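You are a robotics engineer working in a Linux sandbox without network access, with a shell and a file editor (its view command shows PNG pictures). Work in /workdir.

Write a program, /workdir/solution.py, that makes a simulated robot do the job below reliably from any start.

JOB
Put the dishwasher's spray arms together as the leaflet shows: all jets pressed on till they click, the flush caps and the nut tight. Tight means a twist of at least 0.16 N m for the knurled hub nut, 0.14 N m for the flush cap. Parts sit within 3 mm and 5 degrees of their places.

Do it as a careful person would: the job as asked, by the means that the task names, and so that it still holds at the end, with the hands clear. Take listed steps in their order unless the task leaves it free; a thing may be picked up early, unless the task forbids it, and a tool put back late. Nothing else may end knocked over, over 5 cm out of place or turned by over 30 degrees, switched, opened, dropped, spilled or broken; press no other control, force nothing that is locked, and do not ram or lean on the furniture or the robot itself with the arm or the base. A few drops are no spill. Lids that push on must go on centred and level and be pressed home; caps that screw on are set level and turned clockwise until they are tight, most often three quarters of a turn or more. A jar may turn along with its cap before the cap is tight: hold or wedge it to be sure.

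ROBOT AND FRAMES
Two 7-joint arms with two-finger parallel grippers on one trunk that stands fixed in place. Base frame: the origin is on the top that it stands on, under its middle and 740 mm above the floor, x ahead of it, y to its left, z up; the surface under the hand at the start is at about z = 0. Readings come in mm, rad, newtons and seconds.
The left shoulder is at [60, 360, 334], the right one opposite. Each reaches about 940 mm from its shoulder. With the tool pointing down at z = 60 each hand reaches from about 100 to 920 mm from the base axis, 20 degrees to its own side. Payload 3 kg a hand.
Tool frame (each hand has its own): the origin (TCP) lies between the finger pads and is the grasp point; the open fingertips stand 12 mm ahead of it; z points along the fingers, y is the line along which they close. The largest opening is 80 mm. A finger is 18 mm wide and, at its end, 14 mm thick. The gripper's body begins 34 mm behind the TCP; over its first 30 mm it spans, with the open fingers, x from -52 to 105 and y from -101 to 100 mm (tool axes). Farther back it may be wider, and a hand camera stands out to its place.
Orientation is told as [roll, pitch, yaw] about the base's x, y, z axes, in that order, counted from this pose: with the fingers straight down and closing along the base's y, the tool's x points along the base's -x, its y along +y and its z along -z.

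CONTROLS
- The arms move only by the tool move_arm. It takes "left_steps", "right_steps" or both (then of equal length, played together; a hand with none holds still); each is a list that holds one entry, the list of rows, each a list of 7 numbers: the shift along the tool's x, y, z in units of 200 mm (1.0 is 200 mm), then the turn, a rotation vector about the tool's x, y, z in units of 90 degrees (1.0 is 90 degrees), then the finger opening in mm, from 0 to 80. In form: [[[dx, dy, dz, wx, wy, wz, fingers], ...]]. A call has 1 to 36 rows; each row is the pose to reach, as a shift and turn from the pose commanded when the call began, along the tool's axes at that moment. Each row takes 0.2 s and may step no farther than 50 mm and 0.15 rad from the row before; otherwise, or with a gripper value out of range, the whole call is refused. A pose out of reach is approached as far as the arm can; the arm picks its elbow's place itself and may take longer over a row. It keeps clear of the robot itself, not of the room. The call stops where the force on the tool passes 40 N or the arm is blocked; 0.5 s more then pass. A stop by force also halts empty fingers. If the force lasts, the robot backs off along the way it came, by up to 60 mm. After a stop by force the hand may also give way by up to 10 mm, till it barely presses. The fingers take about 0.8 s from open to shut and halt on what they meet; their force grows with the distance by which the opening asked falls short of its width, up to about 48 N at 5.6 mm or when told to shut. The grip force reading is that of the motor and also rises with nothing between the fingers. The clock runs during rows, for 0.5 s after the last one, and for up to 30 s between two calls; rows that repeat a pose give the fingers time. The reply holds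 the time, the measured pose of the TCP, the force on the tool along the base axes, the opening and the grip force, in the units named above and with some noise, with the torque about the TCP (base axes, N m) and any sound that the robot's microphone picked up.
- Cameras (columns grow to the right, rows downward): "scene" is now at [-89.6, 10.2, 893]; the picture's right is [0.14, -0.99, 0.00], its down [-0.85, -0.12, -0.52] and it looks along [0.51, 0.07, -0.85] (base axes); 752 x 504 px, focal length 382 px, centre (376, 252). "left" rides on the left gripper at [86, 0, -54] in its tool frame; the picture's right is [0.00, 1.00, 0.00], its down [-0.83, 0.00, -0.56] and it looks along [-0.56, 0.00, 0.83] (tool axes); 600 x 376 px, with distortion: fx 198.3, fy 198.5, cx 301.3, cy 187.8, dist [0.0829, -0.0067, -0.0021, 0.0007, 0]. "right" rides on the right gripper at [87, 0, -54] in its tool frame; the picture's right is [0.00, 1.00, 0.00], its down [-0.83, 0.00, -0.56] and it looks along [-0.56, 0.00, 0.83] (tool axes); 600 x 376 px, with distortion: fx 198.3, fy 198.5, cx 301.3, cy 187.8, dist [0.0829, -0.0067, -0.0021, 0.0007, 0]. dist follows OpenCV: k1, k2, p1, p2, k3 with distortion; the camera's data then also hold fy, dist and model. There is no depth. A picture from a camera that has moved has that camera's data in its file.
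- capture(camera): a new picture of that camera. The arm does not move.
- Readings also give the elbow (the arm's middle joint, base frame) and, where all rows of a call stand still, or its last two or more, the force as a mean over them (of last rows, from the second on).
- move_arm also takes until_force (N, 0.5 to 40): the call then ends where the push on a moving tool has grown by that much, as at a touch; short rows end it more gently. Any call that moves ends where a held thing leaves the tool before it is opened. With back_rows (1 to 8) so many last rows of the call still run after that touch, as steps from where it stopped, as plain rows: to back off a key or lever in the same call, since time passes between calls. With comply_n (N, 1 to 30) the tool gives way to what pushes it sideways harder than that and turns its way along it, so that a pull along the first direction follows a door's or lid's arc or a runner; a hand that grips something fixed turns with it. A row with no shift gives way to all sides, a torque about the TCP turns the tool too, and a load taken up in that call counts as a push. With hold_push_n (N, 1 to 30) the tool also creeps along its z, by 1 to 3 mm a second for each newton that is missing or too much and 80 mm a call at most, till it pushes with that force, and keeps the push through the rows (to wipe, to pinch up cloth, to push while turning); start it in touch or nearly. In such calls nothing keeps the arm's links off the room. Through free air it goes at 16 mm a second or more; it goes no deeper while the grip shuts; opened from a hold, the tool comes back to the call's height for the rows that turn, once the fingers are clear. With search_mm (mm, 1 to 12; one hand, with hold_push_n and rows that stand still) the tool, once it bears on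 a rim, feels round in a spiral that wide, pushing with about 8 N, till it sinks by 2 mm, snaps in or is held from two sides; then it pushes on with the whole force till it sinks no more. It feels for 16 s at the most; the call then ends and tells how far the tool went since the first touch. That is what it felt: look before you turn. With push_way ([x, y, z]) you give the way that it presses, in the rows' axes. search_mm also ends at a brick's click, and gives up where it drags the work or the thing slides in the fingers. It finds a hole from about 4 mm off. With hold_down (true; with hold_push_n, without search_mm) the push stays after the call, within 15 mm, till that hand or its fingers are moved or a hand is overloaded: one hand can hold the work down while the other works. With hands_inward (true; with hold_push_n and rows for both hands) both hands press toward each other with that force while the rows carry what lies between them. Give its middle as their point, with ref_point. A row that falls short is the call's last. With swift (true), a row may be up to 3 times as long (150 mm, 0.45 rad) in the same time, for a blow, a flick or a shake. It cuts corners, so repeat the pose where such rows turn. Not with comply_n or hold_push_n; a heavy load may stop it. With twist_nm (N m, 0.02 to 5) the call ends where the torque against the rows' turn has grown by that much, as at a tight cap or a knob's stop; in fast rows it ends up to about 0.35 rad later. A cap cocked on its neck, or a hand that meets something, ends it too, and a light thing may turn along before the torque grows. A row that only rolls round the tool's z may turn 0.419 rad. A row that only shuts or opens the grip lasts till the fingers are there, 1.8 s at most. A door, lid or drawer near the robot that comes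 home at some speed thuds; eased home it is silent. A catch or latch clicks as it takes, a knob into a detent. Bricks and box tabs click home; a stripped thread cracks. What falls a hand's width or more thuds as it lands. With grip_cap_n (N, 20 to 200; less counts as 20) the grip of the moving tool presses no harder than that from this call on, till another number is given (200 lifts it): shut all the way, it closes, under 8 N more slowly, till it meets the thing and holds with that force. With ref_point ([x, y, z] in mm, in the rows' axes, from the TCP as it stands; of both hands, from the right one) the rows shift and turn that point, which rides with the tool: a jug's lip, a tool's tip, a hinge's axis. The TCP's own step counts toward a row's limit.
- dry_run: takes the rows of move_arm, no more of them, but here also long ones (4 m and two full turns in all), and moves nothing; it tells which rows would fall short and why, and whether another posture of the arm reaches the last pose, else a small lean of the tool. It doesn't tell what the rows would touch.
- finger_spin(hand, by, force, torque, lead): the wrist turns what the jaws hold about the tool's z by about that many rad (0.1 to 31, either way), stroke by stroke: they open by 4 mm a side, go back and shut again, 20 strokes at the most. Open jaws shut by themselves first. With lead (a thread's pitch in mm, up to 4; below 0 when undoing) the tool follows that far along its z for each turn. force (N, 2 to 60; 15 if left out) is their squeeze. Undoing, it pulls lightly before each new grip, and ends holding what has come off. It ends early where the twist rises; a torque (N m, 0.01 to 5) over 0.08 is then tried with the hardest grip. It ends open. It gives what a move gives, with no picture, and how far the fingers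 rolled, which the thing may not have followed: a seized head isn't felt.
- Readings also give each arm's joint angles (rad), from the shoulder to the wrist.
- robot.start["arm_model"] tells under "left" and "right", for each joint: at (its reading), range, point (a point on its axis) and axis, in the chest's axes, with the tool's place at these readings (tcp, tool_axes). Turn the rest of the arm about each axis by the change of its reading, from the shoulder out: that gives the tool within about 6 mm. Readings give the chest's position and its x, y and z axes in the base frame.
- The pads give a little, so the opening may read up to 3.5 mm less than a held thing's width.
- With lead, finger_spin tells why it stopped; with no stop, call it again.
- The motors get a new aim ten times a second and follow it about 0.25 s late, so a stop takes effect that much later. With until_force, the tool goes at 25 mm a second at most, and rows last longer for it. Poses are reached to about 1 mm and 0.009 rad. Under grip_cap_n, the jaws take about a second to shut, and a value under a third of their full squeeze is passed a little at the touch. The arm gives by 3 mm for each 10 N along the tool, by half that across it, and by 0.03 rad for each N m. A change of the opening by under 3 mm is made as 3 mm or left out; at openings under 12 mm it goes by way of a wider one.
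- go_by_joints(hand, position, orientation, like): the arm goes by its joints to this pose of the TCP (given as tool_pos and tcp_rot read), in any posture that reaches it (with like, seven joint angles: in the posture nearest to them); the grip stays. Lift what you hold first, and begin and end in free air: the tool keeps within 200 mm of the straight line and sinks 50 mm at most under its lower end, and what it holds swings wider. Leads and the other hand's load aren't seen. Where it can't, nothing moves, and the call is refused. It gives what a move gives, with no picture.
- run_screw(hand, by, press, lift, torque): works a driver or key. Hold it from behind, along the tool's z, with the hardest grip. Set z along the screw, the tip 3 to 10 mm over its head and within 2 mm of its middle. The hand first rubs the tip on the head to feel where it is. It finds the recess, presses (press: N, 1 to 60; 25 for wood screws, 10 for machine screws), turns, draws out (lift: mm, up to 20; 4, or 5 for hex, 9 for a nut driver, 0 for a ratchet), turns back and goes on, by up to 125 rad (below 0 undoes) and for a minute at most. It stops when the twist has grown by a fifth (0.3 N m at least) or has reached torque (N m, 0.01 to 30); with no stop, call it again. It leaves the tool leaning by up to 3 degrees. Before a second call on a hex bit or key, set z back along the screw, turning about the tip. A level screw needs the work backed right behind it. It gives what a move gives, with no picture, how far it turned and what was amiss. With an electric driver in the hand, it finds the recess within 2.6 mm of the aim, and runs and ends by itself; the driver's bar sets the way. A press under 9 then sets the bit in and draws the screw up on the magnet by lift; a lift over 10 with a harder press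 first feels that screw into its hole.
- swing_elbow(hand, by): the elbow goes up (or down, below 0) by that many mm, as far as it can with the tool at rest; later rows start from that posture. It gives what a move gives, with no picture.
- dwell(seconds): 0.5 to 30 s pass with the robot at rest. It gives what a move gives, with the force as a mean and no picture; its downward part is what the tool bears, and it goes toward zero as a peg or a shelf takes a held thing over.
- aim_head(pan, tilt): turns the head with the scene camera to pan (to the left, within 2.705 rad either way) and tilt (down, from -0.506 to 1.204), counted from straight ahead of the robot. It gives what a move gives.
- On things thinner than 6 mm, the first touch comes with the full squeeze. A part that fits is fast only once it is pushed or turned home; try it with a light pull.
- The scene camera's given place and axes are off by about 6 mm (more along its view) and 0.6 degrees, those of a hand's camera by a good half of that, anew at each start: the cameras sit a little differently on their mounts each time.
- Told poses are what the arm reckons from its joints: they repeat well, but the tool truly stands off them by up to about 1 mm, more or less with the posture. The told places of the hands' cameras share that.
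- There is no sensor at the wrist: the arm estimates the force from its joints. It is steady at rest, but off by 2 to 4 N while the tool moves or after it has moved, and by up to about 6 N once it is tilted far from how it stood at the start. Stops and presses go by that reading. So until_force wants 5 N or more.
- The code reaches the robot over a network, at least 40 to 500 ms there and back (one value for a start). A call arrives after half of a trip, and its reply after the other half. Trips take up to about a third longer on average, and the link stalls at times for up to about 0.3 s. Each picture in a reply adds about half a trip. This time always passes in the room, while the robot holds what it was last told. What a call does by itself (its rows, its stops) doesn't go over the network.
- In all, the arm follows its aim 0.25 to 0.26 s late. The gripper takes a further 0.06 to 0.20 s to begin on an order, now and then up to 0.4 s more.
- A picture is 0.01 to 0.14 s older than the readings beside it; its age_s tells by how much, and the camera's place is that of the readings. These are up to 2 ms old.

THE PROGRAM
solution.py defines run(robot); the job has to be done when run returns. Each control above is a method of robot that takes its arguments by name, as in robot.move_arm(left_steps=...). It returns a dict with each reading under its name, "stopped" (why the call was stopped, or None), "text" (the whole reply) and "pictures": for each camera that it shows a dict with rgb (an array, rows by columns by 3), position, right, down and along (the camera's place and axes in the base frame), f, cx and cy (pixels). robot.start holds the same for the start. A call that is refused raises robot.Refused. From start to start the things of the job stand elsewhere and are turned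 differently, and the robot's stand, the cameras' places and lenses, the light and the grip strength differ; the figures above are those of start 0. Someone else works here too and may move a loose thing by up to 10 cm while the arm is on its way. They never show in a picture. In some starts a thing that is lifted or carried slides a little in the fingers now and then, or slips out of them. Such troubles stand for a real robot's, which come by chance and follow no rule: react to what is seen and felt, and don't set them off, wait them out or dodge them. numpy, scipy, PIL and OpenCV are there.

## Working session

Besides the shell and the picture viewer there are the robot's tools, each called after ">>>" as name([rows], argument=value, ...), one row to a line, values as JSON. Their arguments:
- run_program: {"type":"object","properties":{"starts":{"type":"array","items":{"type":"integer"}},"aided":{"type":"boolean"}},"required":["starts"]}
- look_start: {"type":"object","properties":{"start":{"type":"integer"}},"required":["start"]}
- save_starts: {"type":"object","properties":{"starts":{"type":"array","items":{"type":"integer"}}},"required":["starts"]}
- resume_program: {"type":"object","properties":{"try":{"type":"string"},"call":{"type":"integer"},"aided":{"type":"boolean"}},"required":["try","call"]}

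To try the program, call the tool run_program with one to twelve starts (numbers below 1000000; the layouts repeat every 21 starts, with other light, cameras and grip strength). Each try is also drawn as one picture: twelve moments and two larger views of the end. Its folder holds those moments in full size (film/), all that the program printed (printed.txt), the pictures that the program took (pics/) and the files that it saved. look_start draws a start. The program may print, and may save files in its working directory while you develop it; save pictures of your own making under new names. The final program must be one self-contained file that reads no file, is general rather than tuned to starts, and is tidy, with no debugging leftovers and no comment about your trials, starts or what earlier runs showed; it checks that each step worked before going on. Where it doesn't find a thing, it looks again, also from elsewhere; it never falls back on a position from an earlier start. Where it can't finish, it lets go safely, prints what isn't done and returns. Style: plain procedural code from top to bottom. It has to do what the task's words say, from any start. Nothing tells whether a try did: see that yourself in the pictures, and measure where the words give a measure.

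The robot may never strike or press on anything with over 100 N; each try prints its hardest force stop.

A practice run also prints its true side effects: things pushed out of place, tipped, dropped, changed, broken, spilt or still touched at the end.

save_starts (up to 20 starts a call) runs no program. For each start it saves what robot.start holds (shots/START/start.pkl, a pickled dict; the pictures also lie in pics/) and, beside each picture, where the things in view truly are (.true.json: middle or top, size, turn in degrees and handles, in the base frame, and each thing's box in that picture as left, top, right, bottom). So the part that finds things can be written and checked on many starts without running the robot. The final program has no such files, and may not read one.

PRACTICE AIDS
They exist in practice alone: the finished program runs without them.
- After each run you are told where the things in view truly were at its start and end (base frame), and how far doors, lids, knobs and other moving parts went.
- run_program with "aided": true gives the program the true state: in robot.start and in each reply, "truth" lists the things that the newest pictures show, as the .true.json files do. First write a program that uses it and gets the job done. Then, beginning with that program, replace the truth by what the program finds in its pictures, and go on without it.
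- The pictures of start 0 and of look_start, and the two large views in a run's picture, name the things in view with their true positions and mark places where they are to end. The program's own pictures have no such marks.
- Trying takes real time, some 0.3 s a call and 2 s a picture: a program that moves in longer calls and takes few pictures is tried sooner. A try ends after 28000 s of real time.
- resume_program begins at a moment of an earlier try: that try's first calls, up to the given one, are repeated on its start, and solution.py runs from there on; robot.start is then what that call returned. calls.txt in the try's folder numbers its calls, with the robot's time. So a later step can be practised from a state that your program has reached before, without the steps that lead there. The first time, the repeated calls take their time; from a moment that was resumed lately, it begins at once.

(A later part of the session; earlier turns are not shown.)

```bash
cd /workdir && ls && ls src && wc -l src/* && cat build.sh && cat src/10_base.py
```

```text
build.sh
cal0_left6.npy
cal0_left9.npy
cal0_right6.npy
cal0_right9.npy
cases.py
core.py
drop_exp.py
ev.sh
geo1.py
geo2.py
geo3.py
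ld.py
leaf.py
leafpos.py
lib0.py
mkres.py
mont.py
motion0.py
pics
pr.sh
runs
shots
solution.py
src
src_v14
src_v19
src_v21
src_v23
start0
stray.py
t1.py
t10.py
t11.py
t12.py
t13.py
t14.py
t15.py
t16.py
t17.py
t18.py
t19.py
t2.py
t3.py
t4.py
t5.py
t6.py
t7.py
t8.py
t9.py
v
10_base.py
15_parts.py
17_fallen.py
20_motion.py
30_handling.py
35_recover.py
40_steps.py
90_debug.py
dbg.py
log.py
  306 src/10_base.py
   99 src/15_parts.py
   68 src/17_fallen.py
  153 src/20_motion.py
  295 src/30_handling.py
  105 src/35_recover.py
  225 src/40_steps.py
   82 src/90_debug.py
   50 src/dbg.py
   12 src/log.py
 1395 total
#!/bin/bash
cd /workdir; cat src/10_base.py src/15_parts.py src/17_fallen.py src/20_motion.py src/30_handling.py src/35_recover.py src/40_steps.py > core.py
if [ "$1" = final ]; then cp core.py solution.py; else cat core.py src/90_debug.py $1 > solution.py; fi
python3 -m pyflakes solution.py 2>/dev/null; python3 -c "import ast;ast.parse(open('/workdir/solution.py').read())"; wc -l solution.py
"""Assembles the dishwasher's spray arms in the order of the leaflet.

Lengths are in mm, angles in rad, places in the robot's base frame.
"""
import itertools

import cv2
import numpy as np
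from scipy.ndimage import gaussian_filter1d, map_coordinates
from scipy.optimize import differential_evolution, least_squares
from scipy.spatial.transform import Rotation

HANDS = ("left", "right")
SIDE = {"left": 1, "right": -1}
OTHER = {"left": "right", "right": "left"}
UP = np.array([0.0, 0.0, 1.0])
TOOL_DOWN = np.diag([-1.0, 1.0, -1.0])
LEVEL = np.zeros(3)
CROSSWISE = np.array([0.0, 0.0, np.pi / 2])
TIP, FINGER, WRIST, WRIST_LINK = 12.4, 14.0, 207.0, 88.0
SHOULDER = {"left": np.array([60.0, 360.0, 334.0]), "right": np.array([60.0, -360.0, 334.0])}
FOLDED, NEAREST, FARTHEST = 226.0, 155.0, 770.0
TRAVEL, HIGH, SLANT = 110.0, 220.0, 0.45

WASH_NIPPLES, NECKS, RINSE_NIPPLES = (-154, -112, -70, 70, 112, 154), (-208, 208), (-124, -72, 72, 124)
BAR_TOP, NIPPLE_TOP, NECK_TOP, RINSE_TOP, SPINDLE_TOP, STUD_TOP = 20.0, 27.5, 28.5, 48.0, 50.0, 68.0
RINSE_HEIGHT, NOZZLE, BORE = 23.5, 2.3, 2.8
SUPPORTS, TRAY_RIM = (0.0, 4.0, 12.0), 12.0

# rings: silhouette as (radius, height); holes: radius of the hole in its foot and in its top; tint: mix of log colours in which
# it is bright; tips: fingertip height over its foot when gripped; width: opening when gripped; sites: its places along the arm
DARK, BRIGHT = (-1 / 3,) * 3, (1 / 3,) * 3
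RINSE_JET = {"rings": ((9, 0), (9, 11), (4.5, 17)), "holes": (5.7, NOZZLE), "tips": 4.5, "width": 16.8}
PARTS = {
    "blue jet": {"rings": ((10.5, 0), (10.5, 11), (4.5, 17)), "holes": (5.7, NOZZLE), "tint": (-1, 0, 1), "tips": 4.5, "width": 19.7,
                 "sites": WASH_NIPPLES},
    "white jet": dict(RINSE_JET, tint=BRIGHT, sites=(-72, 72)),
    "red jet": dict(RINSE_JET, tint=(1, -1, 0), sites=(124, -124)),
    "flush cap": {"rings": ((15.7, 0), (15.7, 6), (14.7, 13), (13.7, 14)), "holes": (12, 0), "tint": DARK, "tips": 3.0, "width": 30.5,
                  "sites": NECKS},
    "hub seal": {"rings": ((17.6, 0), (17.6, 4)), "holes": (8.4, 8.4), "tint": DARK, "tips": 0.0, "width": 31.0, "sites": (0,)},
    "rinse arm": {"rings": ((20, 0), (20, 16)), "holes": (8, 8), "tint": DARK, "tips": 8.5, "width": 39.6, "sites": (0,)},
    "washer": {"rings": ((15, 0), (15, 4)), "holes": (8, 8), "tint": BRIGHT, "tips": 0.0, "width": 29.2, "sites": (0,)},
    "hub nut": {"rings": ((13, 0), (16.2, 6.5), (16.2, 14)), "holes": (4.2, 4.2), "tint": (0.5, 0.5, -1), "tips": 4.0, "width": 32.7,
                "sites": (0,)},
}
COLOURED = ("blue jet", "red jet", "hub nut")

state = {}


class Setback(Exception):
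    """A step did not go as planned."""


# ---------------------------------------------------------------- geometry

def unit(angle):
    return np.array([np.cos(angle), np.sin(angle), 0.0])


def at_height(point, z):
    return np.array([point[0], point[1], z], float)


def apart(a, b):
    return float(np.hypot(a[0] - b[0], a[1] - b[1]))


def wrap(angle, period=2 * np.pi):
    return (angle + period / 2) % period - period / 2


def attitude(yaw=0.0, pitch=0.0, roll=0.0):
    """The axes of a tool that is turned about itself by yaw, and then tilted about the base's x and y."""
    return Rotation.from_euler("zxy", [yaw, roll, pitch]).as_matrix() @ TOOL_DOWN


def angles_of(turn):
    """The yaw, pitch and roll of a tool that has made this turn from pointing straight down."""
    return turn.as_euler("zxy")[[0, 2, 1]]


def circle(radius, count):
    return radius * np.array([unit(2 * np.pi * k / count) for k in range(count)])


def spokes(axes, count):
    """Unit vectors all round each of the axes."""
    first = np.cross(axes, [0.48, 0.6, 0.64])
    first /= np.linalg.norm(first, axis=-1, keepdims=True)
    return circle(1, count)[:, :2] @ np.stack([first, np.cross(axes, first)], -2)


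def along_arm(arm, s, z=0.0):
    return at_height(arm, z) + s * unit(arm[2])


# ---------------------------------------------------------------- cameras

def camera(raw):
    return {"rgb": raw["rgb"].astype(np.float32), "seen": np.ones(raw["rgb"].shape[:2], np.float32),
            "at": np.array(raw["position"], float), "axes": np.array([raw["right"], raw["down"], raw["along"]], float),
            "lens": (raw["f"], raw.get("fy", raw["f"]), raw["cx"], raw["cy"]), "dist": raw.get("dist", np.zeros(5))}


def remounted(pic, mount):
    """The picture with its camera shifted (mm) and turned (mrad) along the camera's own axes."""
    return dict(pic, at=pic["at"] + mount[:3] @ pic["axes"], axes=Rotation.from_rotvec(mount[3:6] / 1000).as_matrix() @ pic["axes"])


def project(pic, points):
    local = (np.asarray(points, float) - pic["at"]) @ pic["axes"].T
    depth = np.maximum(local[..., 2], 1e-3)
    x, y = local[..., 0] / depth, local[..., 1] / depth
    r2 = np.minimum(x * x + y * y, 6.0)
    k1, k2, p1, p2, k3 = pic["dist"]
    gain = 1 + r2 * (k1 + r2 * (k2 + r2 * k3))
    u = x * gain + 2 * p1 * x * y + p2 * (r2 + 2 * x * x)
    v = y * gain + p1 * (r2 + 2 * y * y) + 2 * p2 * x * y
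    fx, fy, cx, cy = pic["lens"]
    return np.stack([fx * u + cx, fy * v + cy], -1)


def to_height(pic, points, z):
    """Slides points along their lines of sight to the height z."""
    sight = np.asarray(points, float) - pic["at"]
    return pic["at"] + sight * ((z - pic["at"][2]) / sight[..., 2:])


def hide_gripper(pic, pos, rot, width):
    """Marks the fingers and the gripper's body as not seen."""
    seen = pic["seen"]
    for side in (-1, 1):
        for sections in (((13, 10, -2, 15), (-9, 10, -2, 15)), ((-7, 10, 6, 16), (-36, 12, 14, 32))):
            corners = [[x, side * (width / 2 + y), z] for z, half, *ys in sections for x in (-half, half) for y in ys]
            hull = cv2.convexHull(project(pic, pos + np.array(corners) @ rot.T).round().astype(np.int32))
            cv2.fillConvexPoly(seen, hull, 0)
    seen[int(project(pic, pos + rot @ [0, 0, -28])[1]):] = 0


def sample(pic, image, points):
    """The image's values at points in space; NaN where they are not seen."""
    uv = project(pic, points)
    where = [uv[..., 1], uv[..., 0]]
    values = map_coordinates(image, where, order=1, mode="nearest")
    return np.where(map_coordinates(pic["seen"], where, order=1) > 0.99, values, np.nan)


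def top_view(pic, centre, z, half, step):
    """The picture redrawn on the level plane at z: colours, where it is seen, and each pixel's place."""
    x, y = (middle + np.arange(-reach, reach + step / 2, step) for middle, reach in zip(centre, np.broadcast_to(half, 2)))
    places = np.stack(np.broadcast_arrays(x[:, None], y[None, :], float(z)), -1)
    uv = project(pic, places).astype(np.float32)
    rgb = cv2.remap(pic["rgb"], uv, None, cv2.INTER_LINEAR, borderMode=cv2.BORDER_REPLICATE)
    return rgb, cv2.remap(pic["seen"], uv, None, cv2.INTER_LINEAR) > 0.99, places


def mean_over(image, zone):
    """The mean over that zone around every pixel."""
    return cv2.filter2D(image, -1, (zone / zone.sum()).astype(np.float32), borderType=cv2.BORDER_REPLICATE)


def ring_mean(image, step, inner, outer, sector=None):
    """The mean over a ring, or over one eighth of it, around every pixel."""
    ticks = np.arange(-int(outer / step + 1), int(outer / step + 1) + 1) * step
    x, y = np.meshgrid(ticks, ticks, indexing="ij")
    kernel = (np.hypot(x, y) >= inner) & (np.hypot(x, y) <= outer)
    if sector is not None:
        kernel &= np.abs(wrap(np.arctan2(y, x) - sector * np.pi / 4)) <= np.pi / 7
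    return mean_over(image, kernel)


def peaks(score, places, least, spacing, most=40):
    """The places and values of the score's local maxima, best first."""
    size = 2 * int(spacing) + 1
    rows, cols = np.nonzero((score >= cv2.dilate(score, np.ones((size, size), np.uint8))) & (score > least))
    order = np.argsort(-score[rows, cols])[:most]
    return [(places[rows[k], cols[k]].copy(), float(score[rows[k], cols[k]])) for k in order]


def centre_bore(pic, image, guess, radius):
    """The middle of a dark round bore near the guess, or None if there is no such bore."""
    rays = circle(1, 32)
    steps = np.arange(max(0.0, radius - 3), radius + 2.3, 0.05)
    centre = np.array(guess, float)
    for _ in range(3):
        profile = sample(pic, image, centre + rays[:, None] * steps[:, None])
        if np.isnan(profile[:, steps < radius + 1]).any():
            return None
        profile = np.nan_to_num(profile)
        dark, bright = np.median(profile[:, 0]), np.percentile(profile.max(1), 15)
        lit = profile > (dark + bright) / 2
        found = lit.any(1)
        if bright < 1.15 * dark + 4 or found.sum() < 26:
            return None
        terms, edge = np.c_[rays[found, :2], np.ones(found.sum())], steps[lit.argmax(1)][found]
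        fit = np.linalg.lstsq(terms, edge, rcond=None)[0]
        centre[:2] += fit[:2]
    round_enough = np.std(terms @ fit - edge) < 0.2 + 0.05 * radius
    return centre if round_enough and abs(fit[2] - radius) < 0.9 + 0.05 * radius else None


def find_bores(pic, centre, z, half, radius):
    """All dark round bores of that radius on the plane at z, within half of the centre."""
    step = max(0.6, radius / 5)
    rgb, seen, places = top_view(pic, centre, z, np.add(half, radius + 3), step)
    light = np.log(rgb.max(2) + 8)
    rim = np.min([ring_mean(light, step, radius + 0.3, radius + 2.2, k) for k in range(8)], axis=0)
    score = (rim - ring_mean(light, step, 0, 0.65 * radius)) * seen
    image = pic["rgb"].max(2)
    bores = [centre_bore(pic, image, place, radius) for place, _ in peaks(score, places, 0.1, 2 * radius / step)]
    return [bore for bore in bores if bore is not None]


def outline(pic, foot, rings, image, reach):
    """Fits the silhouette of an upright round part, given as (radius, height) rings over its foot.

    The part is bright in the image. Returns the fitted foot, the share of the outline that was
    found, and by how much its radius is greater than given.
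    """
    rays = circle(1, 72)
    foot, share, swell = np.array(foot, float), 0.0, 0.0
    for width in (reach, max(1.5, reach / 2), 1.3):
        top = foot[2] + max(h for _, h in rings)
        rims = np.array([to_height(pic, foot + h * UP + (r + swell) * rays, top) for r, h in rings])
        rim = rims[np.argmax(np.sum(rims * rays, -1), 0), np.arange(len(rays))]
        steps = np.arange(-width - 1, width + 1.01, 0.1)
        profile = sample(pic, image, rim[:, None] + rays[:, None] * steps[:, None])
        slope = -gaussian_filter1d(np.nan_to_num(profile), 4, axis=1, order=1, mode="nearest")[:, 10:-10] * 10
        best = slope.argmax(1)
        good = ~np.isnan(profile).any(1) & (slope.max(1) > 0.04) & (best > 0) & (best < slope.shape[1] - 1)
        if good.sum() < 10:
            return foot, 0.0, swell
        terms, edge = np.c_[rays[good, :2], np.ones(good.sum())], steps[10:-10][best[good]]
        fit = least_squares(lambda p: np.r_[terms @ p - edge, 0.6 * p[2]], np.zeros(3), loss="soft_l1", f_scale=0.15)
        foot[:2] += fit.x[:2]
        share, swell = np.sum(np.abs(fit.fun[:-1]) < 0.7) / len(rays), swell + fit.x[2]
    return foot, share, swell


def match_row(pic, marks, guess, reach, stretch=0.015):
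    """Finds a bar by its bores. marks are (distance along the bar, height, radius).

    Returns its pose (x, y, heading) and the pairs of mark and seen place, or None.
    """
    length = max(abs(s) for s, _, _ in marks)
    half = np.minimum(reach + length * (abs(unit(guess[2])[:2]) + 0.1), 270)
    found = {kind: find_bores(pic, guess, kind[0], half, kind[1]) for kind in {mark[1:] for mark in marks}}
    pairs = [(k, bore) for k, mark in enumerate(marks) for bore in found[mark[1:]]
             if apart(bore, along_arm(guess, mark[0])) < reach + 0.5 * abs(mark[0]) * min(1, reach / 100)]
    index = np.array([k for k, _ in pairs], int)
    s = np.array([marks[k][0] for k in index], float)
    seen = np.array([complex(bore[0], bore[1]) for _, bore in pairs])
    best, best_rank = None, None
    for i, j in itertools.combinations(range(len(pairs)), 2):
        if s[i] == s[j]:
            continue
        axis = (seen[j] - seen[i]) / (s[j] - s[i])
        middle = seen[i] - s[i] * axis
        shift = abs(middle - complex(guess[0], guess[1]))
        if abs(abs(axis) - 1) > stretch + 0.8 / abs(s[j] - s[i]) or abs(wrap(np.angle(axis) - guess[2])) > np.pi / 2 or shift > reach:
            continue
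        fits = np.abs(middle + s * axis - seen) < 1.2 + 25 * stretch
        rank = (len(set(index[fits])), -shift)
        if best is None or rank > best_rank:
            best, best_rank = fits, rank
    if best is None or best_rank[0] < 3:
        return None
    axis = np.sum((s[best] - s[best].mean()) * seen[best])
    axis /= abs(axis)
    middle = np.mean(seen[best] - s[best] * axis)
    pose = np.array([middle.real, middle.imag, guess[2] + wrap(np.angle(axis) - guess[2])])
    return pose, [(marks[k], bore) for (k, bore), fit in zip(pairs, best) if fit]


def spot_wash_arm(pic):
    """The rough pose of the wash arm, a dark tapered bar with a darker hub, in a picture of the whole table."""
    rgb, seen, places = top_view(pic, (450, 0), 15, (300, 500), 4)
    light = np.log(rgb.mean(2) + 8)
    light[~seen] = np.percentile(light[seen], 70)
    x, y = np.meshgrid(*[np.arange(-240, 241, 4)] * 2, indexing="ij")
    best, pose = -1.0, None
    for heading in np.radians(np.arange(30, 151, 3)):
        s, t = abs(x * np.cos(heading) + y * np.sin(heading)), abs(y * np.cos(heading) - x * np.sin(heading))
        zone = (s < 238) & (t < 62) & ((s > 25) | (t < 42))
        shade = np.where(np.hypot(s, t) < 42, -1.6, -1.0 * ((s < 228) & (t < 33 - s / 17)))
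        shade = (shade - shade[zone].mean()) * zone
        spread = np.maximum(mean_over(light ** 2, zone) - mean_over(light, zone) ** 2, 0) + 0.01
        score = cv2.filter2D(light, -1, shade / zone.sum()) / np.sqrt(spread * np.mean(shade[zone] ** 2))
        if score.max() > best:
            best, pose = score.max(), np.r_[places[np.unravel_index(score.argmax(), score.shape)][:2], heading]
    return pose


def solve_mount(views, arm):
    """The camera's offset on its mount that best explains several views of the wash arm's bores."""
    def misfit(p):
        errors = [p[:3] / 60, p[3:6] / 100, p[9:] / 15]
        for pic, pairs in views:
            model = [along_arm(p[6:9], s, z + p[9]) for (s, z, _), _ in pairs]
            errors.append((project(remounted(pic, p), model) - project(pic, [bore for _, bore in pairs])).ravel())
        return np.concatenate(errors)

    fit = least_squares(misfit, np.r_[np.zeros(6), arm, 0.0], loss="soft_l1", f_scale=0.3, x_scale=[1] * 8 + [0.01, 1])
    return fit.x[:6], fit.x[6:9], fit.x[9], np.percentile(np.abs(fit.fun[7:]), 85)
```

```bash
cd /workdir && cat src/15_parts.py src/17_fallen.py
```

```text
# ---------------------------------------------------------------- finding parts

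def tinted(rgb, kind):
    """An image in which parts of that kind stand out bright."""
    return np.log(rgb + 8) @ np.array(PARTS[kind]["tint"], np.float32)


def size_of(kind):
    """A part's radius and height."""
    return np.max(PARTS[kind]["rings"], axis=0)


def extent(kind, lengthwise):
    """How far a part reaches from its middle in a direction that has that share along its axis."""
    height = size_of(kind)[1]
    return np.max([(h - height / 2) * lengthwise + r * np.sqrt(1.0001 - lengthwise ** 2) for r, h in PARTS[kind]["rings"]], 0)


def colours(pic, points):
    """The smoothed colours at those of the points that are seen."""
    smooth = cv2.blur(pic["rgb"], (3, 3))
    found = np.array([sample(pic, smooth[..., k], points) for k in range(3)]).T
    return found[~np.isnan(found[:, 0])]


def greyish(colour):
    return np.ptp(np.log(np.median(colour, 0) + 8)) < 0.35


def jet_kind(pic, nozzle):
    """Which jet has its nozzle there, by the colour of its cone's near side; None if it is no jet."""
    facing = np.arctan2(*(pic["at"] - nozzle)[1::-1])
    cone = colours(pic, nozzle - 4 * UP + 6.5 * np.array([unit(facing + turn) for turn in np.linspace(-1.2, 1.2, 12)]))
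    if len(cone) < 6:
        return None
    for kind in ("blue jet", "red jet"):
        if np.median(tinted(cone, kind)) > 0.4:
            return kind
    even = np.percentile(cone.mean(1), 10) > 0.5 * cone.mean(1).max()
    return "white jet" if even and greyish(cone) and np.median(cone) > 0.55 * np.median(pic["rgb"][:200]) else None


def fit_ring(pic, kind, foot, reach=4.0):
    return outline(pic, foot, PARTS[kind]["rings"], tinted(pic["rgb"], kind), reach)


def is_ring(pic, kind, foot, share, swell):
    """Whether a fitted outline has that kind's size and colour. A cap must also be told from the seal."""
    radius, height = size_of(kind)
    top = foot + height * UP
    zones = [colours(pic, top + points) for points in (circle(11, 24), circle(radius + 4, 24), circle(5, 24))]
    if share < 0.5 or not -2.5 < swell < 1.5 or min(map(len, zones)) < 10:
        return False
    face, around, middle = (tinted(zone, kind) for zone in zones)
    contrast = np.median(face) - np.median(around)
    if kind == "flush cap":
        pierced = np.median(face) - np.percentile(middle, 8) > 0.15 * contrast
        if pierced or fit_ring(pic, "hub seal", top - 4 * UP)[1] > share:
            return False
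    return contrast > 0.15 and greyish(zones[0]) != (kind == "hub nut")


def sight(pic, kind, centre, half, known=False):
    """The upright parts of a kind within half of the centre, taken to stand at its height, as (x, y, z, heading).

    A part that is known to be there is not told from other kinds again.
    """
    radius, height = size_of(kind)
    if kind == "rinse arm":
        marks = [(s, centre[2] + RINSE_HEIGHT, BORE) for s in RINSE_NIPPLES] + [(0, centre[2] + height, 8.0)]
        found = match_row(pic, marks, np.r_[centre[:2], 0.0], np.max(half), 0.04)
        return [np.insert(found[0], 2, centre[2])] if found else []
    if "jet" in kind:
        nozzles = find_bores(pic, centre, centre[2] + height, half, NOZZLE)
        return [np.r_[nozzle - height * UP, 0.0] for nozzle in nozzles if known or jet_kind(pic, nozzle) == kind]
    rgb, seen, places = top_view(pic, centre, centre[2] + height, np.add(half, radius + 8), 1.5)
    image = tinted(rgb, kind)
    face = [ring_mean(image, 1.5, PARTS[kind]["holes"][1] + 1.5, radius - 3, k) for k in range(8)]
    around = [ring_mean(image, 1.5, radius + 2, radius + 6, k) for k in range(8)]
    score = (np.min(face, 0) - np.median(around, 0)) * seen
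    fits = [max((fit_ring(pic, kind, top - height * UP + nudge) for nudge in np.r_[[LEVEL], circle(5, 4)]), key=lambda fit: fit[1])
            for top, _ in peaks(score, places, 0.08, radius / 1.5, 6)]
    return [np.r_[fit[0], 0.0] for fit in fits if (fit[1] > 0.5 if known else is_ring(pic, kind, *fit))]


def triangulate(kind, sightings):
    """The foot of a part seen as (picture, spot) from several places, and by how much the lines of sight miss it."""
    height = size_of(kind)[1]
    terms, sides = [], []
    for pic, spot in sightings:
        ray = spot[:3] + height * UP - pic["at"]
        slope, weight = ray[:2] / ray[2], 150 / np.linalg.norm(ray)
        terms.append(weight * np.c_[np.eye(2), -slope])
        sides.append(weight * (spot[:2] - slope * spot[2]))
    terms, sides = np.concatenate(terms), np.concatenate(sides)
    foot = np.linalg.lstsq(terms, sides, rcond=None)[0]
    return foot, np.abs(terms @ foot - sides).max()


# ---------------------------------------------------------------- finding parts that lie any way up

def lumpiness(pic, kind, centre, z, half):
    """How much each place on the plane at z looks like a lone lump of that kind's size and tint; NaN where it is not seen well."""
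    radius, step = np.hypot(*size_of(kind) * [1, 0.3]), 1.5
    rgb, seen, places = top_view(pic, centre, z, half, step)
    image = cv2.GaussianBlur(tinted(rgb, kind), (0, 0), 0.6)
    slope = np.gradient(image, axis=0) + 1j * np.gradient(image, axis=1)
    bend = (slope / (np.abs(slope) + 0.06)) ** 2
    curved = []
    for inner, outer in ((radius - 9, radius + 1), (radius + 5, radius + 12)):
        edges, real, imag = (ring_mean(layer, step, inner, outer) for layer in (np.abs(bend), bend.real, bend.imag))
        curved.append(np.sqrt(np.maximum(edges - np.hypot(real, imag), 0)))
    face, around = ([ring_mean(image, step, radius + inner, radius + outer, k) for k in range(8)] for inner, outer in ((-6, -2), (2, 7)))
    score = curved[0] - 0.7 * curved[1] + 0.6 * np.tanh(np.sort(face, 0)[2] - np.median(around, 0))
    return np.where(seen & (np.linalg.norm(places - pic["at"], axis=-1) < 1.8 * (pic["at"][2] - z)), score, np.nan), places


def lumps(pics, kind, centre, half, heights):
    """The places at those heights where the pictures agree on such a lump, with their scores, best first."""
    found = []
    for z in heights:
        scores, places = zip(*(lumpiness(pic, kind, centre, z, half) for pic in pics))
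        score = np.nansum(scores, 0) / (np.isfinite(scores).sum(0) + 0.3)
        found += peaks(score.astype(np.float32), places[0], 0.1, 8)
    found.sort(key=lambda lump: -lump[1])
    return [(place, score) for k, (place, score) in enumerate(found) if all(apart(place, better) > 12 for better, _ in found[:k])]


def likeness(pic, tint, light, kind, middles, axes):
    """How well each pose explains a picture: by sharp edges along the outline, and a dark hole in a plain face at the near end."""
    radius, height = size_of(kind)
    ahead = (middles - pic["at"]) / np.linalg.norm(middles - pic["at"], axis=1, keepdims=True)
    rays, flat = spokes(ahead, 32), circle(1, 32)
    reach = np.min(extent(kind, np.sum(rays * axes[:, None], -1))[:, None] / np.maximum(flat @ flat.T, 0.01), -1)
    profile = [sample(pic, tint, middles[:, None] + rays * (reach + beyond)[..., None]) for beyond in (-2.1, -0.7, 0.7, 2.1)]
    edges = np.tanh(np.abs(np.nan_to_num(np.diff(profile, axis=0))) / 0.15).mean(-1)
    score = edges[1] - 0.35 * (edges[0] + edges[2])
    for end, hole in zip((-1, 1), PARTS[kind]["holes"]):
        radii = np.arange(abs(hole - 1.3), radius - 1 if end > 0 and "jet" not in kind else hole + 2, 2.6)
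        profile = sample(pic, light, (middles + end * height / 2 * axes)[:, None] + radii[:, None, None, None] * spokes(axes, 12))
        steps = np.tanh(np.nan_to_num(np.diff(profile, axis=0)) / 0.3)
        face = min(hole, 6) / 10 * (steps[0].mean(-1) - 0.4) + 0.4 * np.sum(0.15 - np.abs(steps[1:]).mean(-1), 0)
        score += np.clip(-2 * end * np.sum(ahead * axes, 1), 0, 1) * face
    return score


def fit_pose(pics, kind, guess):
    """The middle of a part near the guess and its axis from foot to top, or None if the pictures show no such part."""
    def axes(p):
        return np.stack([np.sin(p[4]) * np.cos(p[3]), np.sin(p[4]) * np.sin(p[3]), np.cos(p[4])], -1)

    views = [(pic, *(cv2.GaussianBlur(image, (0, 0), 0.7) for image in (tinted(pic["rgb"], kind), np.log(pic["rgb"].max(2) + 8))))
             for pic in pics]
    bounds = [*zip(guess - [6, 6, 11], guess + 6), (-np.pi, np.pi), (0, np.pi)]
    fit = differential_evolution(lambda p: -np.mean([likeness(*view, kind, p[:3].T, axes(p)) for view in views], 0), bounds,
                                 strategy="rand1bin", maxiter=100, popsize=40, tol=0.003, mutation=(0.3, 0.8), recombination=0.9,
                                 seed=0, polish=False, updating="deferred", vectorized=True)
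    middle, axis = fit.x[:3], axes(fit.x)
    body = np.concatenate([colours(pic, middle + circle(0.6 * size_of(kind)[0], 12)) for pic in pics])
    if -fit.fun < 0.27 or len(body) < 12 or middle[2] - extent(kind, -axis[2]) < -3.5:
        return None
    hue = max(COLOURED, key=lambda name: np.median(tinted(body, name)))
    if (hue == kind and not greyish(body)) if kind in COLOURED else greyish(body):
        return middle, axis * (np.sign(axis[2]) if size_of(kind)[1] < 6 else 1)
    return None
```

```bash
cd /workdir && cat src/20_motion.py src/30_handling.py
```

```text
# ---------------------------------------------------------------- moving

def tool(hand):
    """The hand's measured place and its angles (yaw, pitch, roll)."""
    reply = state["reply"]
    return np.array(reply[hand + "_tool_pos"]), angles_of(Rotation.from_euler("xyz", reply[hand + "_tcp_rot"]))


def opening(hand):
    return state["reply"][hand + "_gripper_width"]


def lean(hand, place, roll=0.0, least=0.0):
    """The least pitch that keeps the wrist so far from the shoulder that the elbow stays short of its stop."""
    for pitch in np.arange(least, 0.6, 0.02):
        back = -attitude(0, pitch, roll)[:, 2]
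        wrist = place + WRIST * back - SHOULDER[hand]
        if np.hypot(wrist @ back, np.linalg.norm(np.cross(wrist, back)) - WRIST_LINK) > FOLDED:
            break
    return pitch


def upright(hand, place, yaw=0.0):
    """The angles in which the hand travels over a place."""
    load = state[hand]["load"]
    return np.array([yaw, max(lean(hand, place), load["pitch"] if load else 0.0), 0.0])


def send(robot, rows, **options):
    """Plays, for each hand named, rows of (shift, turn) in its tool's axes at the opening last asked for."""
    steps = {hand + "_steps": [[np.r_[np.divide(shift, 200), np.divide(turn, np.pi / 2), state[hand]["width"]].tolist()
                                for shift, turn in rows[hand]]] for hand in rows}
    state["reply"] = robot.move_arm(**steps, **options)
    for hand in rows:
        load = state[hand]["load"]
        if load and opening(hand) < 0.6 * PARTS[load["kind"]]["width"]:
            state[hand]["load"], state["last seen"][load["kind"]] = None, tool(hand)[0]
            state["astray"].add(load["kind"])
            raise Setback(f"the {load['kind']} slipped out of the fingers")
    return state["reply"]


def fingers(robot, hand, width, **options):
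    state[hand]["width"] = width
    send(robot, {hand: [(LEVEL, LEVEL)]}, **options)


def sink(robot, depths):
    """Moves each hand named straight down by its depth, in one row."""
    return send(robot, {hand: [(attitude(*tool(hand)[1]).T @ (-depth * UP), LEVEL)] for hand, depth in depths.items()})


def twist(robot, hand, angle, lead=0.0, **options):
    """Turns the tool clockwise about its own axis while it follows a thread of that lead."""
    count = int(abs(angle) / 0.41) + 1
    turns = [angle * k / count * UP for k in range(1, count + 1)]
    return send(robot, {hand: [(turn * lead / (2 * np.pi), turn) for turn in turns]}, **options)


def glide(robot, hand, stops, stride, **options):
    """Moves in straight lines through poses (place, angles), in rows no longer than the stride."""
    poses = [tool(hand)]
    for place, angles in stops:
        start, turned = poses[-1]
        count = int(max(np.linalg.norm(place - start) / stride, np.abs(angles - turned).sum() / 0.14)) + 1
        poses += [(start + (place - start) * k / count, turned + (angles - turned) * k / count) for k in range(1, count + 1)]
    for first in range(1, len(poses), 34):
        here, axes = tool(hand)[0], attitude(*tool(hand)[1])
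        rows = [(axes.T @ (p - here), Rotation.from_matrix(axes.T @ attitude(*a)).as_rotvec()) for p, a in poses[first:first + 34]]
        if send(robot, {hand: rows}, **options)["stopped"]:
            break


def go(robot, hand, place, angles, by_way_of=()):
    glide(robot, hand, [*by_way_of, (place, angles)], 42.0)
    if not state["reply"]["stopped"] and 6 < np.linalg.norm(tool(hand)[0] - place) and tool(hand)[0][2] > TRAVEL - 20:
        glide(robot, hand, [(place, angles)], 20.0)
    if state["reply"]["stopped"] or np.linalg.norm(tool(hand)[0] - place) > 6:
        raise Setback(f"the {hand} hand did not get to {np.round(place)}: {state['reply']['stopped'] or 'out of reach'}")


def lift(robot, hand):
    """Rises to the travel height, and turns no more than it must till the fingers are clear."""
    place, (yaw, pitch, roll) = tool(hand)
    if place[2] < TRAVEL - 20:
        clear, top = at_height(place, max(place[2] + 15, 55)), at_height(place, TRAVEL)
        go(robot, hand, top, upright(hand, top), [(clear, np.array([yaw, max(pitch, lean(hand, clear)), roll]))])


def untwist(robot, hand, most):
    """Brings an upper arm that is rolled by more than that back to the plain elbow-up posture, high over the table."""
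    joints = state["reply"][hand + "_joint angles"]
    if abs(joints[2]) > most:
        place = at_height(tool(hand)[0], HIGH)
        go(robot, hand, place, upright(hand, place))
        plain = [wrap(joints[0] + joints[2]), joints[1] * np.cos(joints[2]), 0, joints[3], 0, 0.6, joints[6] + joints[4]]
        try:
            state["reply"] = robot.go_by_joints(hand=hand, position=place.tolist(), orientation=state["reply"][hand + "_tcp_rot"],
                                                like=list(map(float, plain)))
        except robot.Refused:
            state["reply"] = robot.swing_elbow(hand=hand, by=300)


def travel(robot, hand, place, yaw=0.0):
    """Goes to a place at or over the travel height, with the elbow up."""
    lift(robot, hand)
    angles = upright(hand, place, yaw)
    if np.linalg.norm(tool(hand)[0] - place) > 3 or np.abs(tool(hand)[1] - angles).max() > 0.03:
        untwist(robot, hand, 1.3)
        if abs(state["reply"][hand + "_joint angles"][2]) > 0.8:
            state["reply"] = robot.swing_elbow(hand=hand, by=300)
        start, turned = tool(hand)
        shares = np.linspace(0, 1, int(apart(start, place) / 120) + 2)[1:-1]
        way = [(start + (place - start) * share, turned[0] + (yaw - turned[0]) * share) for share in shares]
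        go(robot, hand, place, angles, [(point, upright(hand, point, turn)) for point, turn in way])


def park(robot, hand):
    travel(robot, hand, np.array([385, state["arm"][1] + 380 * SIDE[hand], HIGH]))
    untwist(robot, hand, 0.6)


def settle(robot, hand, place, angles):
    """Corrects what the joints' friction has left over of a move to this pose."""
    for _ in range(4):
        if apart(tool(hand)[0], place) < 0.35 and abs(tool(hand)[0][2] - place[2]) < 1.0:
            break
        go(robot, hand, place, angles)


def lower(robot, hand, place, angles, slack=1.5, stride=4.5):
    """Lowers the tool gently toward a pose and tells how far above it the tool came to rest.

    A touch more than slack above the pose is tried again more slowly, since the force reading can mislead.
    """
    while True:
        before = tool(hand)[0][2]
        glide(robot, hand, [(place, angles)], stride, until_force=7)
        short = tool(hand)[0][2] - place[2]
        if short < slack or before - tool(hand)[0][2] < 1.0:
            return short
        stride = 2.0


def look(robot, hand):
    """A new picture of the hand's camera."""
    pic = remounted(camera(robot.capture(camera=hand)["pictures"][hand]), state[hand]["mount"])
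    place, angles = tool(hand)
    pic["at"] -= state[hand]["rise"] * UP
    hide_gripper(pic, place, attitude(*angles), opening(hand))
    return pic


# ---------------------------------------------------------------- the wash arm

def wash_marks():
    """The dark bores that the wash arm shows by now, as (distance along it, height, radius)."""
    nipples = [(s, BAR_TOP + 17, NOZZLE) if ("blue jet", s) in state["on"] else (s, NIPPLE_TOP, BORE) for s in WASH_NIPPLES]
    return nipples + [(s, NECK_TOP, 7.9) for s in NECKS if ("flush cap", s) not in state["on"]]


def survey_table(robot):
    """Takes the wash arm's rough pose from the head camera, with the hands out of its view."""
    for hand in HANDS:
        if not state[hand]["holds arm"]:
            park(robot, hand)
    state["arm"] = spot_wash_arm(camera(robot.capture(camera="scene")["pictures"]["scene"]))


def locate_arm(robot, hand, s, stretch=0.015):
    """Looks at the wash arm from over the place s along it. Returns the picture and the bores seen, by their place."""
    misses = 0
    for _ in range(7):
        over = along_arm(state["arm"], s * (misses != 1), TRAVEL + 50 * (misses == 1))
        travel(robot, hand, over)
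        pic = look(robot, hand)
        found = match_row(pic, wash_marks(), state["arm"], 115, stretch)
        if found:
            state["arm"] = found[0]
            if misses != 1 and apart(along_arm(state["arm"], s), over) < 8:
                return pic, {mark[0]: bore for mark, bore in found[1]}
        misses = 0 if found else misses + 1
        if misses == 2:
            survey_table(robot)
    raise Setback("the wash arm is not to be seen")


def confirm_arm(robot, hand):
    """Makes sure by a picture from where the hand is that the wash arm has not been moved."""
    pic = look(robot, hand)
    marks = [(along_arm(state["arm"], s), z, radius) for s, z, radius in wash_marks()]
    marks += [(along_arm(state["arm"] - CROSSWISE, s), RINSE_TOP + 17, NOZZLE) for kind, s in state["on"] if kind == "white jet"]
    if not any(find_bores(pic, place, z, 3, radius) for place, z, radius in marks):
        raise Setback("the wash arm is no longer where it was seen")


def calibrate(robot, hand):
    """Finds how the hand's camera sits on its mount, by looking at the wash arm's bores from several sides."""
    park(robot, OTHER[hand])
    state[hand].update(mount=np.zeros(6), rise=0.0, width=32)
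    locate_arm(robot, hand, 110 * SIDE[hand], stretch=0.15)
    target, pics = along_arm(state["arm"], 110 * SIDE[hand], 26), []
    for angles in ((0, 0, 0), (-1.3, 0, 0), (0, 0, -0.43), (0, 0.52, 0), (0, 0, 0.43), (1.3, 0, 0), (0, -0.35, 0)):
        go(robot, hand, target - attitude(*angles) @ [-9, 0, 88], np.array(angles, float))
        pics.append(look(robot, hand))
    mount, arm = np.zeros(6), state["arm"]
    for stretch in (0.15, 0.03):
        matches = [(pic, match_row(pic, wash_marks(), arm, 30, stretch)) for pic in (remounted(pic, mount) for pic in pics)]
        views = [(pic, match[1]) for pic, match in matches if match]
        if len(views) < 6:
            raise Setback("too few views show the wash arm")
        change, arm, rise, misfit = solve_mount(views, arm)
        mount += change
    if misfit > 0.7:
        raise Setback("the views of the wash arm do not agree")
    state[hand].update(mount=mount, rise=rise)
    state["arm"] = arm


def hold_arm(robot, hand):
    """Grips the wash arm by its end, so that it cannot turn."""
    s = 208 * SIDE[hand]
    state[hand]["width"] = 56
    locate_arm(robot, hand, s)
    angles = np.array([state["arm"][2] - np.pi * (s > 0), 0, 0])
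    go(robot, hand, along_arm(state["arm"], s, TRAVEL - 15), angles)
    for z in (52, TIP + 3):
        if lower(robot, hand, along_arm(state["arm"], s, z), angles) > 3:
            raise Setback("something is in the way beside the wash arm")
        settle(robot, hand, along_arm(state["arm"], s, z), angles)
    fingers(robot, hand, 0, grip_cap_n=200)
    state[hand]["holds arm"] = True
    if not 35 < opening(hand) < 43:
        raise Setback("the grip missed the wash arm")


# ---------------------------------------------------------------- fetching and placing

def reaches(hand, place):
    return NEAREST < apart(place, SHOULDER[hand]) < FARTHEST


def site(kind, s):
    """The place over the table where a part belongs."""
    return along_arm(state["arm"] - CROSSWISE * (kind in ("white jet", "red jet")), s)


def on_site(kind, place, within):
    return any(apart(place, site(kind, s)) < within for s in PARTS[kind]["sites"])


def lies_low(kind, foot):
    """Whether a foot is at the height of the table or of a tray."""
    return -4 < foot[2] < (7.5 if "jet" in kind else 15.5)


def viewpoints():
    return [(x, state["arm"][1] + y) for y in (-480, -340, -170, 0, 170, 340, 500) for x in (290, 400, 530)]


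def hand_for(place, hand):
    """That hand, unless the place is out of its reach or far on the other side."""
    return hand if SIDE[hand] * (place[1] - state["arm"][1]) > -200 and reaches(hand, place) else OTHER[hand]


def look_down(robot, hand, kind, place, yaw=0.0):
    """A picture from over a place, with the fingers opened for that kind of part."""
    park(robot, OTHER[hand])
    state[hand]["width"] = 2 * size_of(kind)[0] + 8
    travel(robot, hand, np.array(place, float), yaw)
    return look(robot, hand)


def search(robot, hand, kind):
    """Looks for an upright loose part, first where its kind was last seen and then all over the table.

    Returns the hand that found it, if possible the given one, and two sightings of it.
    """
    last = state["last seen"][kind]
    for x, y in [(np.clip(last[0], 290, 530), last[1])] + sorted(viewpoints(), key=lambda at: apart(at, last) + 200 * (at[0] < 300)):
        finder = hand_for((x, y), hand)
        first = look_down(robot, finder, kind, (x, y, 130))
        spots = [spot for spot in sight(first, kind, np.array([x + 30, y, 4.0]), (140, 130)) if reaches(finder, spot)]
        if not spots:
            continue
        second = look_down(robot, finder, kind, (x, y - 60 * SIDE[finder], 130))
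        for spot in sorted(spots, key=lambda spot: apart(spot, (x, y))):
            for again in sight(second, kind, spot[:3], 10):
                foot, miss = triangulate(kind, [(first, spot), (second, again)])
                if miss < 1.5 and lies_low(kind, foot) and not on_site(kind, foot, 20):
                    state["last seen"][kind] = foot
                    return finder, [(first, spot), (second, again)]
    state["astray"].add(kind)
    raise Setback(f"no loose {kind} is to be seen")


def look_closer(robot, hand, kind, sightings, foot):
    """Adds a sighting of the part from where the hand is now; returns its foot, on the support nearest in height."""
    pic = look(robot, hand)
    spots = [spot for spot in sight(pic, kind, foot, 8, known=True) if apart(spot, foot) < 8]
    if spots:
        sightings.append((pic, spots[0]))
        foot, miss = triangulate(kind, sightings)
    if not spots or miss > 2.0:
        raise Setback(f"the {kind} is no longer where it was seen")
    z, height = foot[2] - 0.7, size_of(kind)[1]
    z = next((support for support in SUPPORTS if abs(support - z) <= 2), z)
    steepest, spot = sightings[2]
    return to_height(steepest, spot[:3] + height * UP, z + height) - height * UP


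def grasp(robot, hand, kind, foot, place, angles, leeway=2.0):
    """Lowers the open fingers beside the part toward that pose and shuts them. Tells whether they hold it and nothing else."""
    radius, height = size_of(kind)
    if lower(robot, hand, place, angles, stride=3.0) > 1.5:
        sink(robot, {hand: -0.7})
    if tool(hand)[0][2] - TIP > foot[2] + max(0.6 * height, 2.5):
        return False
    fingers(robot, hand, 0, grip_cap_n=20 if height < 6 else 200)
    if abs(opening(hand) - PARTS[kind]["width"]) > (7 if kind == "hub seal" else leeway):
        fingers(robot, hand, 2 * radius + 8)
        return False
    gap = foot - tool(hand)[0]
    state[hand]["load"] = {"kind": kind, "offset": np.array([gap @ unit(angles[0]), 0, gap[2]]),
                           "pitch": angles[1] * np.cos(angles[0]), "home": foot}
    return True


def pick(robot, hand, kind, sightings):
    """Grips the sighted part from above and lifts it. A tray's rim beside it calls for a higher or a crosswise grip."""
    foot = triangulate(kind, sightings)[0]
    travel(robot, hand, at_height(foot, 95))
    foot = look_closer(robot, hand, kind, sightings, foot)
    above = foot + (size_of(kind)[1] + TIP + 8) * UP
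    angles = np.array([sightings[2][1][3], lean(hand, above), 0])
    if lower(robot, hand, above, angles) > 3:
        raise Setback(f"something is in the way over the {kind}")
    settle(robot, hand, above, angles)
    if kind != "rinse arm":
        foot = look_closer(robot, hand, kind, sightings, foot)
    place = foot + (PARTS[kind]["tips"] + TIP) * UP
    held = grasp(robot, hand, kind, foot, place, angles)
    if not held and 2 < foot[2] < TRAY_RIM:
        held = grasp(robot, hand, kind, foot, at_height(foot, TRAY_RIM + 0.7 + TIP), angles)
    for aside in (-4.5, 4.5):
        if not held and "jet" in kind and foot[2] <= 2:
            crosswise, shift = angles - CROSSWISE[::-1], [0, aside, 0]
            go(robot, hand, above + shift, crosswise, [(at_height(tool(hand)[0], 48), tool(hand)[1]), (at_height(above, 48), crosswise)])
            settle(robot, hand, above + shift, crosswise)
            held = grasp(robot, hand, kind, foot, place + shift, crosswise)
    if not held:
        raise Setback(f"the grip missed the {kind}")
    lift(robot, hand)


def let_go(robot, hand):
    """Opens the fingers a little and lifts the hand off."""
    state[hand].update({"load": None, "holds arm": False})
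    if state[hand]["width"] < opening(hand) - 5:
        fingers(robot, hand, min(80, opening(hand) + 8))
    lift(robot, hand)


def set_down(robot, hand, foot, yaw=0.0):
    """Sets the held part down at that place."""
    load = state[hand]["load"]
    place, angles = foot - load["offset"], np.array([yaw, load["pitch"], 0])
    travel(robot, hand, at_height(place, TRAVEL), yaw)
    lower(robot, hand, place + 10 * UP, angles)
    lower(robot, hand, place - 1.5 * UP, angles, slack=5, stride=2.0)
    state["last seen"][load["kind"]] = foot
    let_go(robot, hand)


def free_spot(s=-140):
    """A place on the table in front of the wash arm that both hands reach."""
    return along_arm(state["arm"], s) - [130, 0, 0]


def fetch(robot, hand, kind):
    """Gets a part into that hand; one that lies out of its reach is passed on by way of the table."""
    if kind in state["astray"]:
        recover(robot, hand, kind)
    finder, sightings = search(robot, hand, kind)
    pick(robot, finder, kind, sightings)
    if finder != hand:
        set_down(robot, finder, free_spot())
        fetch(robot, hand, kind)


def check_load(pic, hand):
    """Makes sure by the picture that the part has not slid in the fingers.

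    They centre it sideways, so a sideways offset in the picture is the camera's: it goes into the mount and into the aim.
    """
    load, (place, angles) = state[hand]["load"], tool(hand)
    kind, height = load["kind"], size_of(load["kind"])[1]
    mark = [-72, 0, RINSE_HEIGHT] if kind == "rinse arm" else height * UP
    mark = place + attitude(*angles) @ attitude(0, load["pitch"]).T @ (load["offset"] + mark)
    if kind == "rinse arm" or "jet" in kind:
        seen = find_bores(pic, mark, mark[2], 10, BORE if kind == "rinse arm" else NOZZLE)
        if seen and apart(seen[0], mark + [0.7, 0, 0]) > 4.5:
            raise Setback(f"the {kind} has slid in the fingers")
    else:
        foot, share, _ = fit_ring(pic, kind, mark - height * UP)
        seen = [foot] if share > 0.15 else []
    if seen and kind != "rinse arm" and apart(seen[0], mark) < 3.5:
        load["offset"][1] = 0.6 * (seen[0] - mark)[1]
        state[hand]["mount"][0] -= load["offset"][1]
    return (seen[0] - mark)[:2] if seen else None #DEBUG


def slip_on(robot, hand, seat, entry, play, yaw=0.0):
    """Lowers the held part over the pin whose top is at the height entry, till its foot is within play of the seat."""
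    load = state[hand]["load"]
    place, angles = seat - load["offset"], np.array([yaw, load["pitch"], 0])
    above = place + (entry + 2.5 - seat[2]) * UP
    if lower(robot, hand, above, angles) < 2.5:
        settle(robot, hand, above, angles)
    confirm_arm(robot, hand)
    if lower(robot, hand, place, angles, slack=play, stride=2.0) > play:
        send(robot, {hand: [(LEVEL, LEVEL)] * 2}, hold_push_n=8, search_mm=3, push_way=(attitude(*angles).T @ -UP).tolist())
        if lower(robot, hand, at_height(tool(hand)[0], place[2]), angles, slack=play, stride=2.0) > play:
            state["astray"].add(load["kind"])
            raise Setback(f"the {load['kind']} does not go on")


def feel_top(robot, hand, top, width):
    """Touches a part from above with the fingertips that far apart; tells how much higher than top it is."""
    state[hand]["width"] = width
    travel(robot, hand, at_height(top, TRAVEL))
    lower(robot, hand, top + (TIP + 6) * UP, LEVEL)
    return lower(robot, hand, top + (TIP - 4) * UP, LEVEL, slack=5, stride=1.5) - 4


def press(robot, hand, shares):
    """Presses down harder and harder till it snaps; each hand named travels its share. Tells whether it snapped."""
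    depth, snapped = 0.0, False
    while not snapped and depth < 18 and state["reply"][hand + "_wrist_force"][2] < 34:
        step = 1.5 if depth else 4.0
        reply = sink(robot, {name: step * share for name, share in shares.items()})
        depth, snapped = depth + step, "snap" in str(reply.get("heard"))
        if reply["stopped"]:
            return snapped
    sink(robot, {name: -depth * share for name, share in shares.items()})
    return snapped
```

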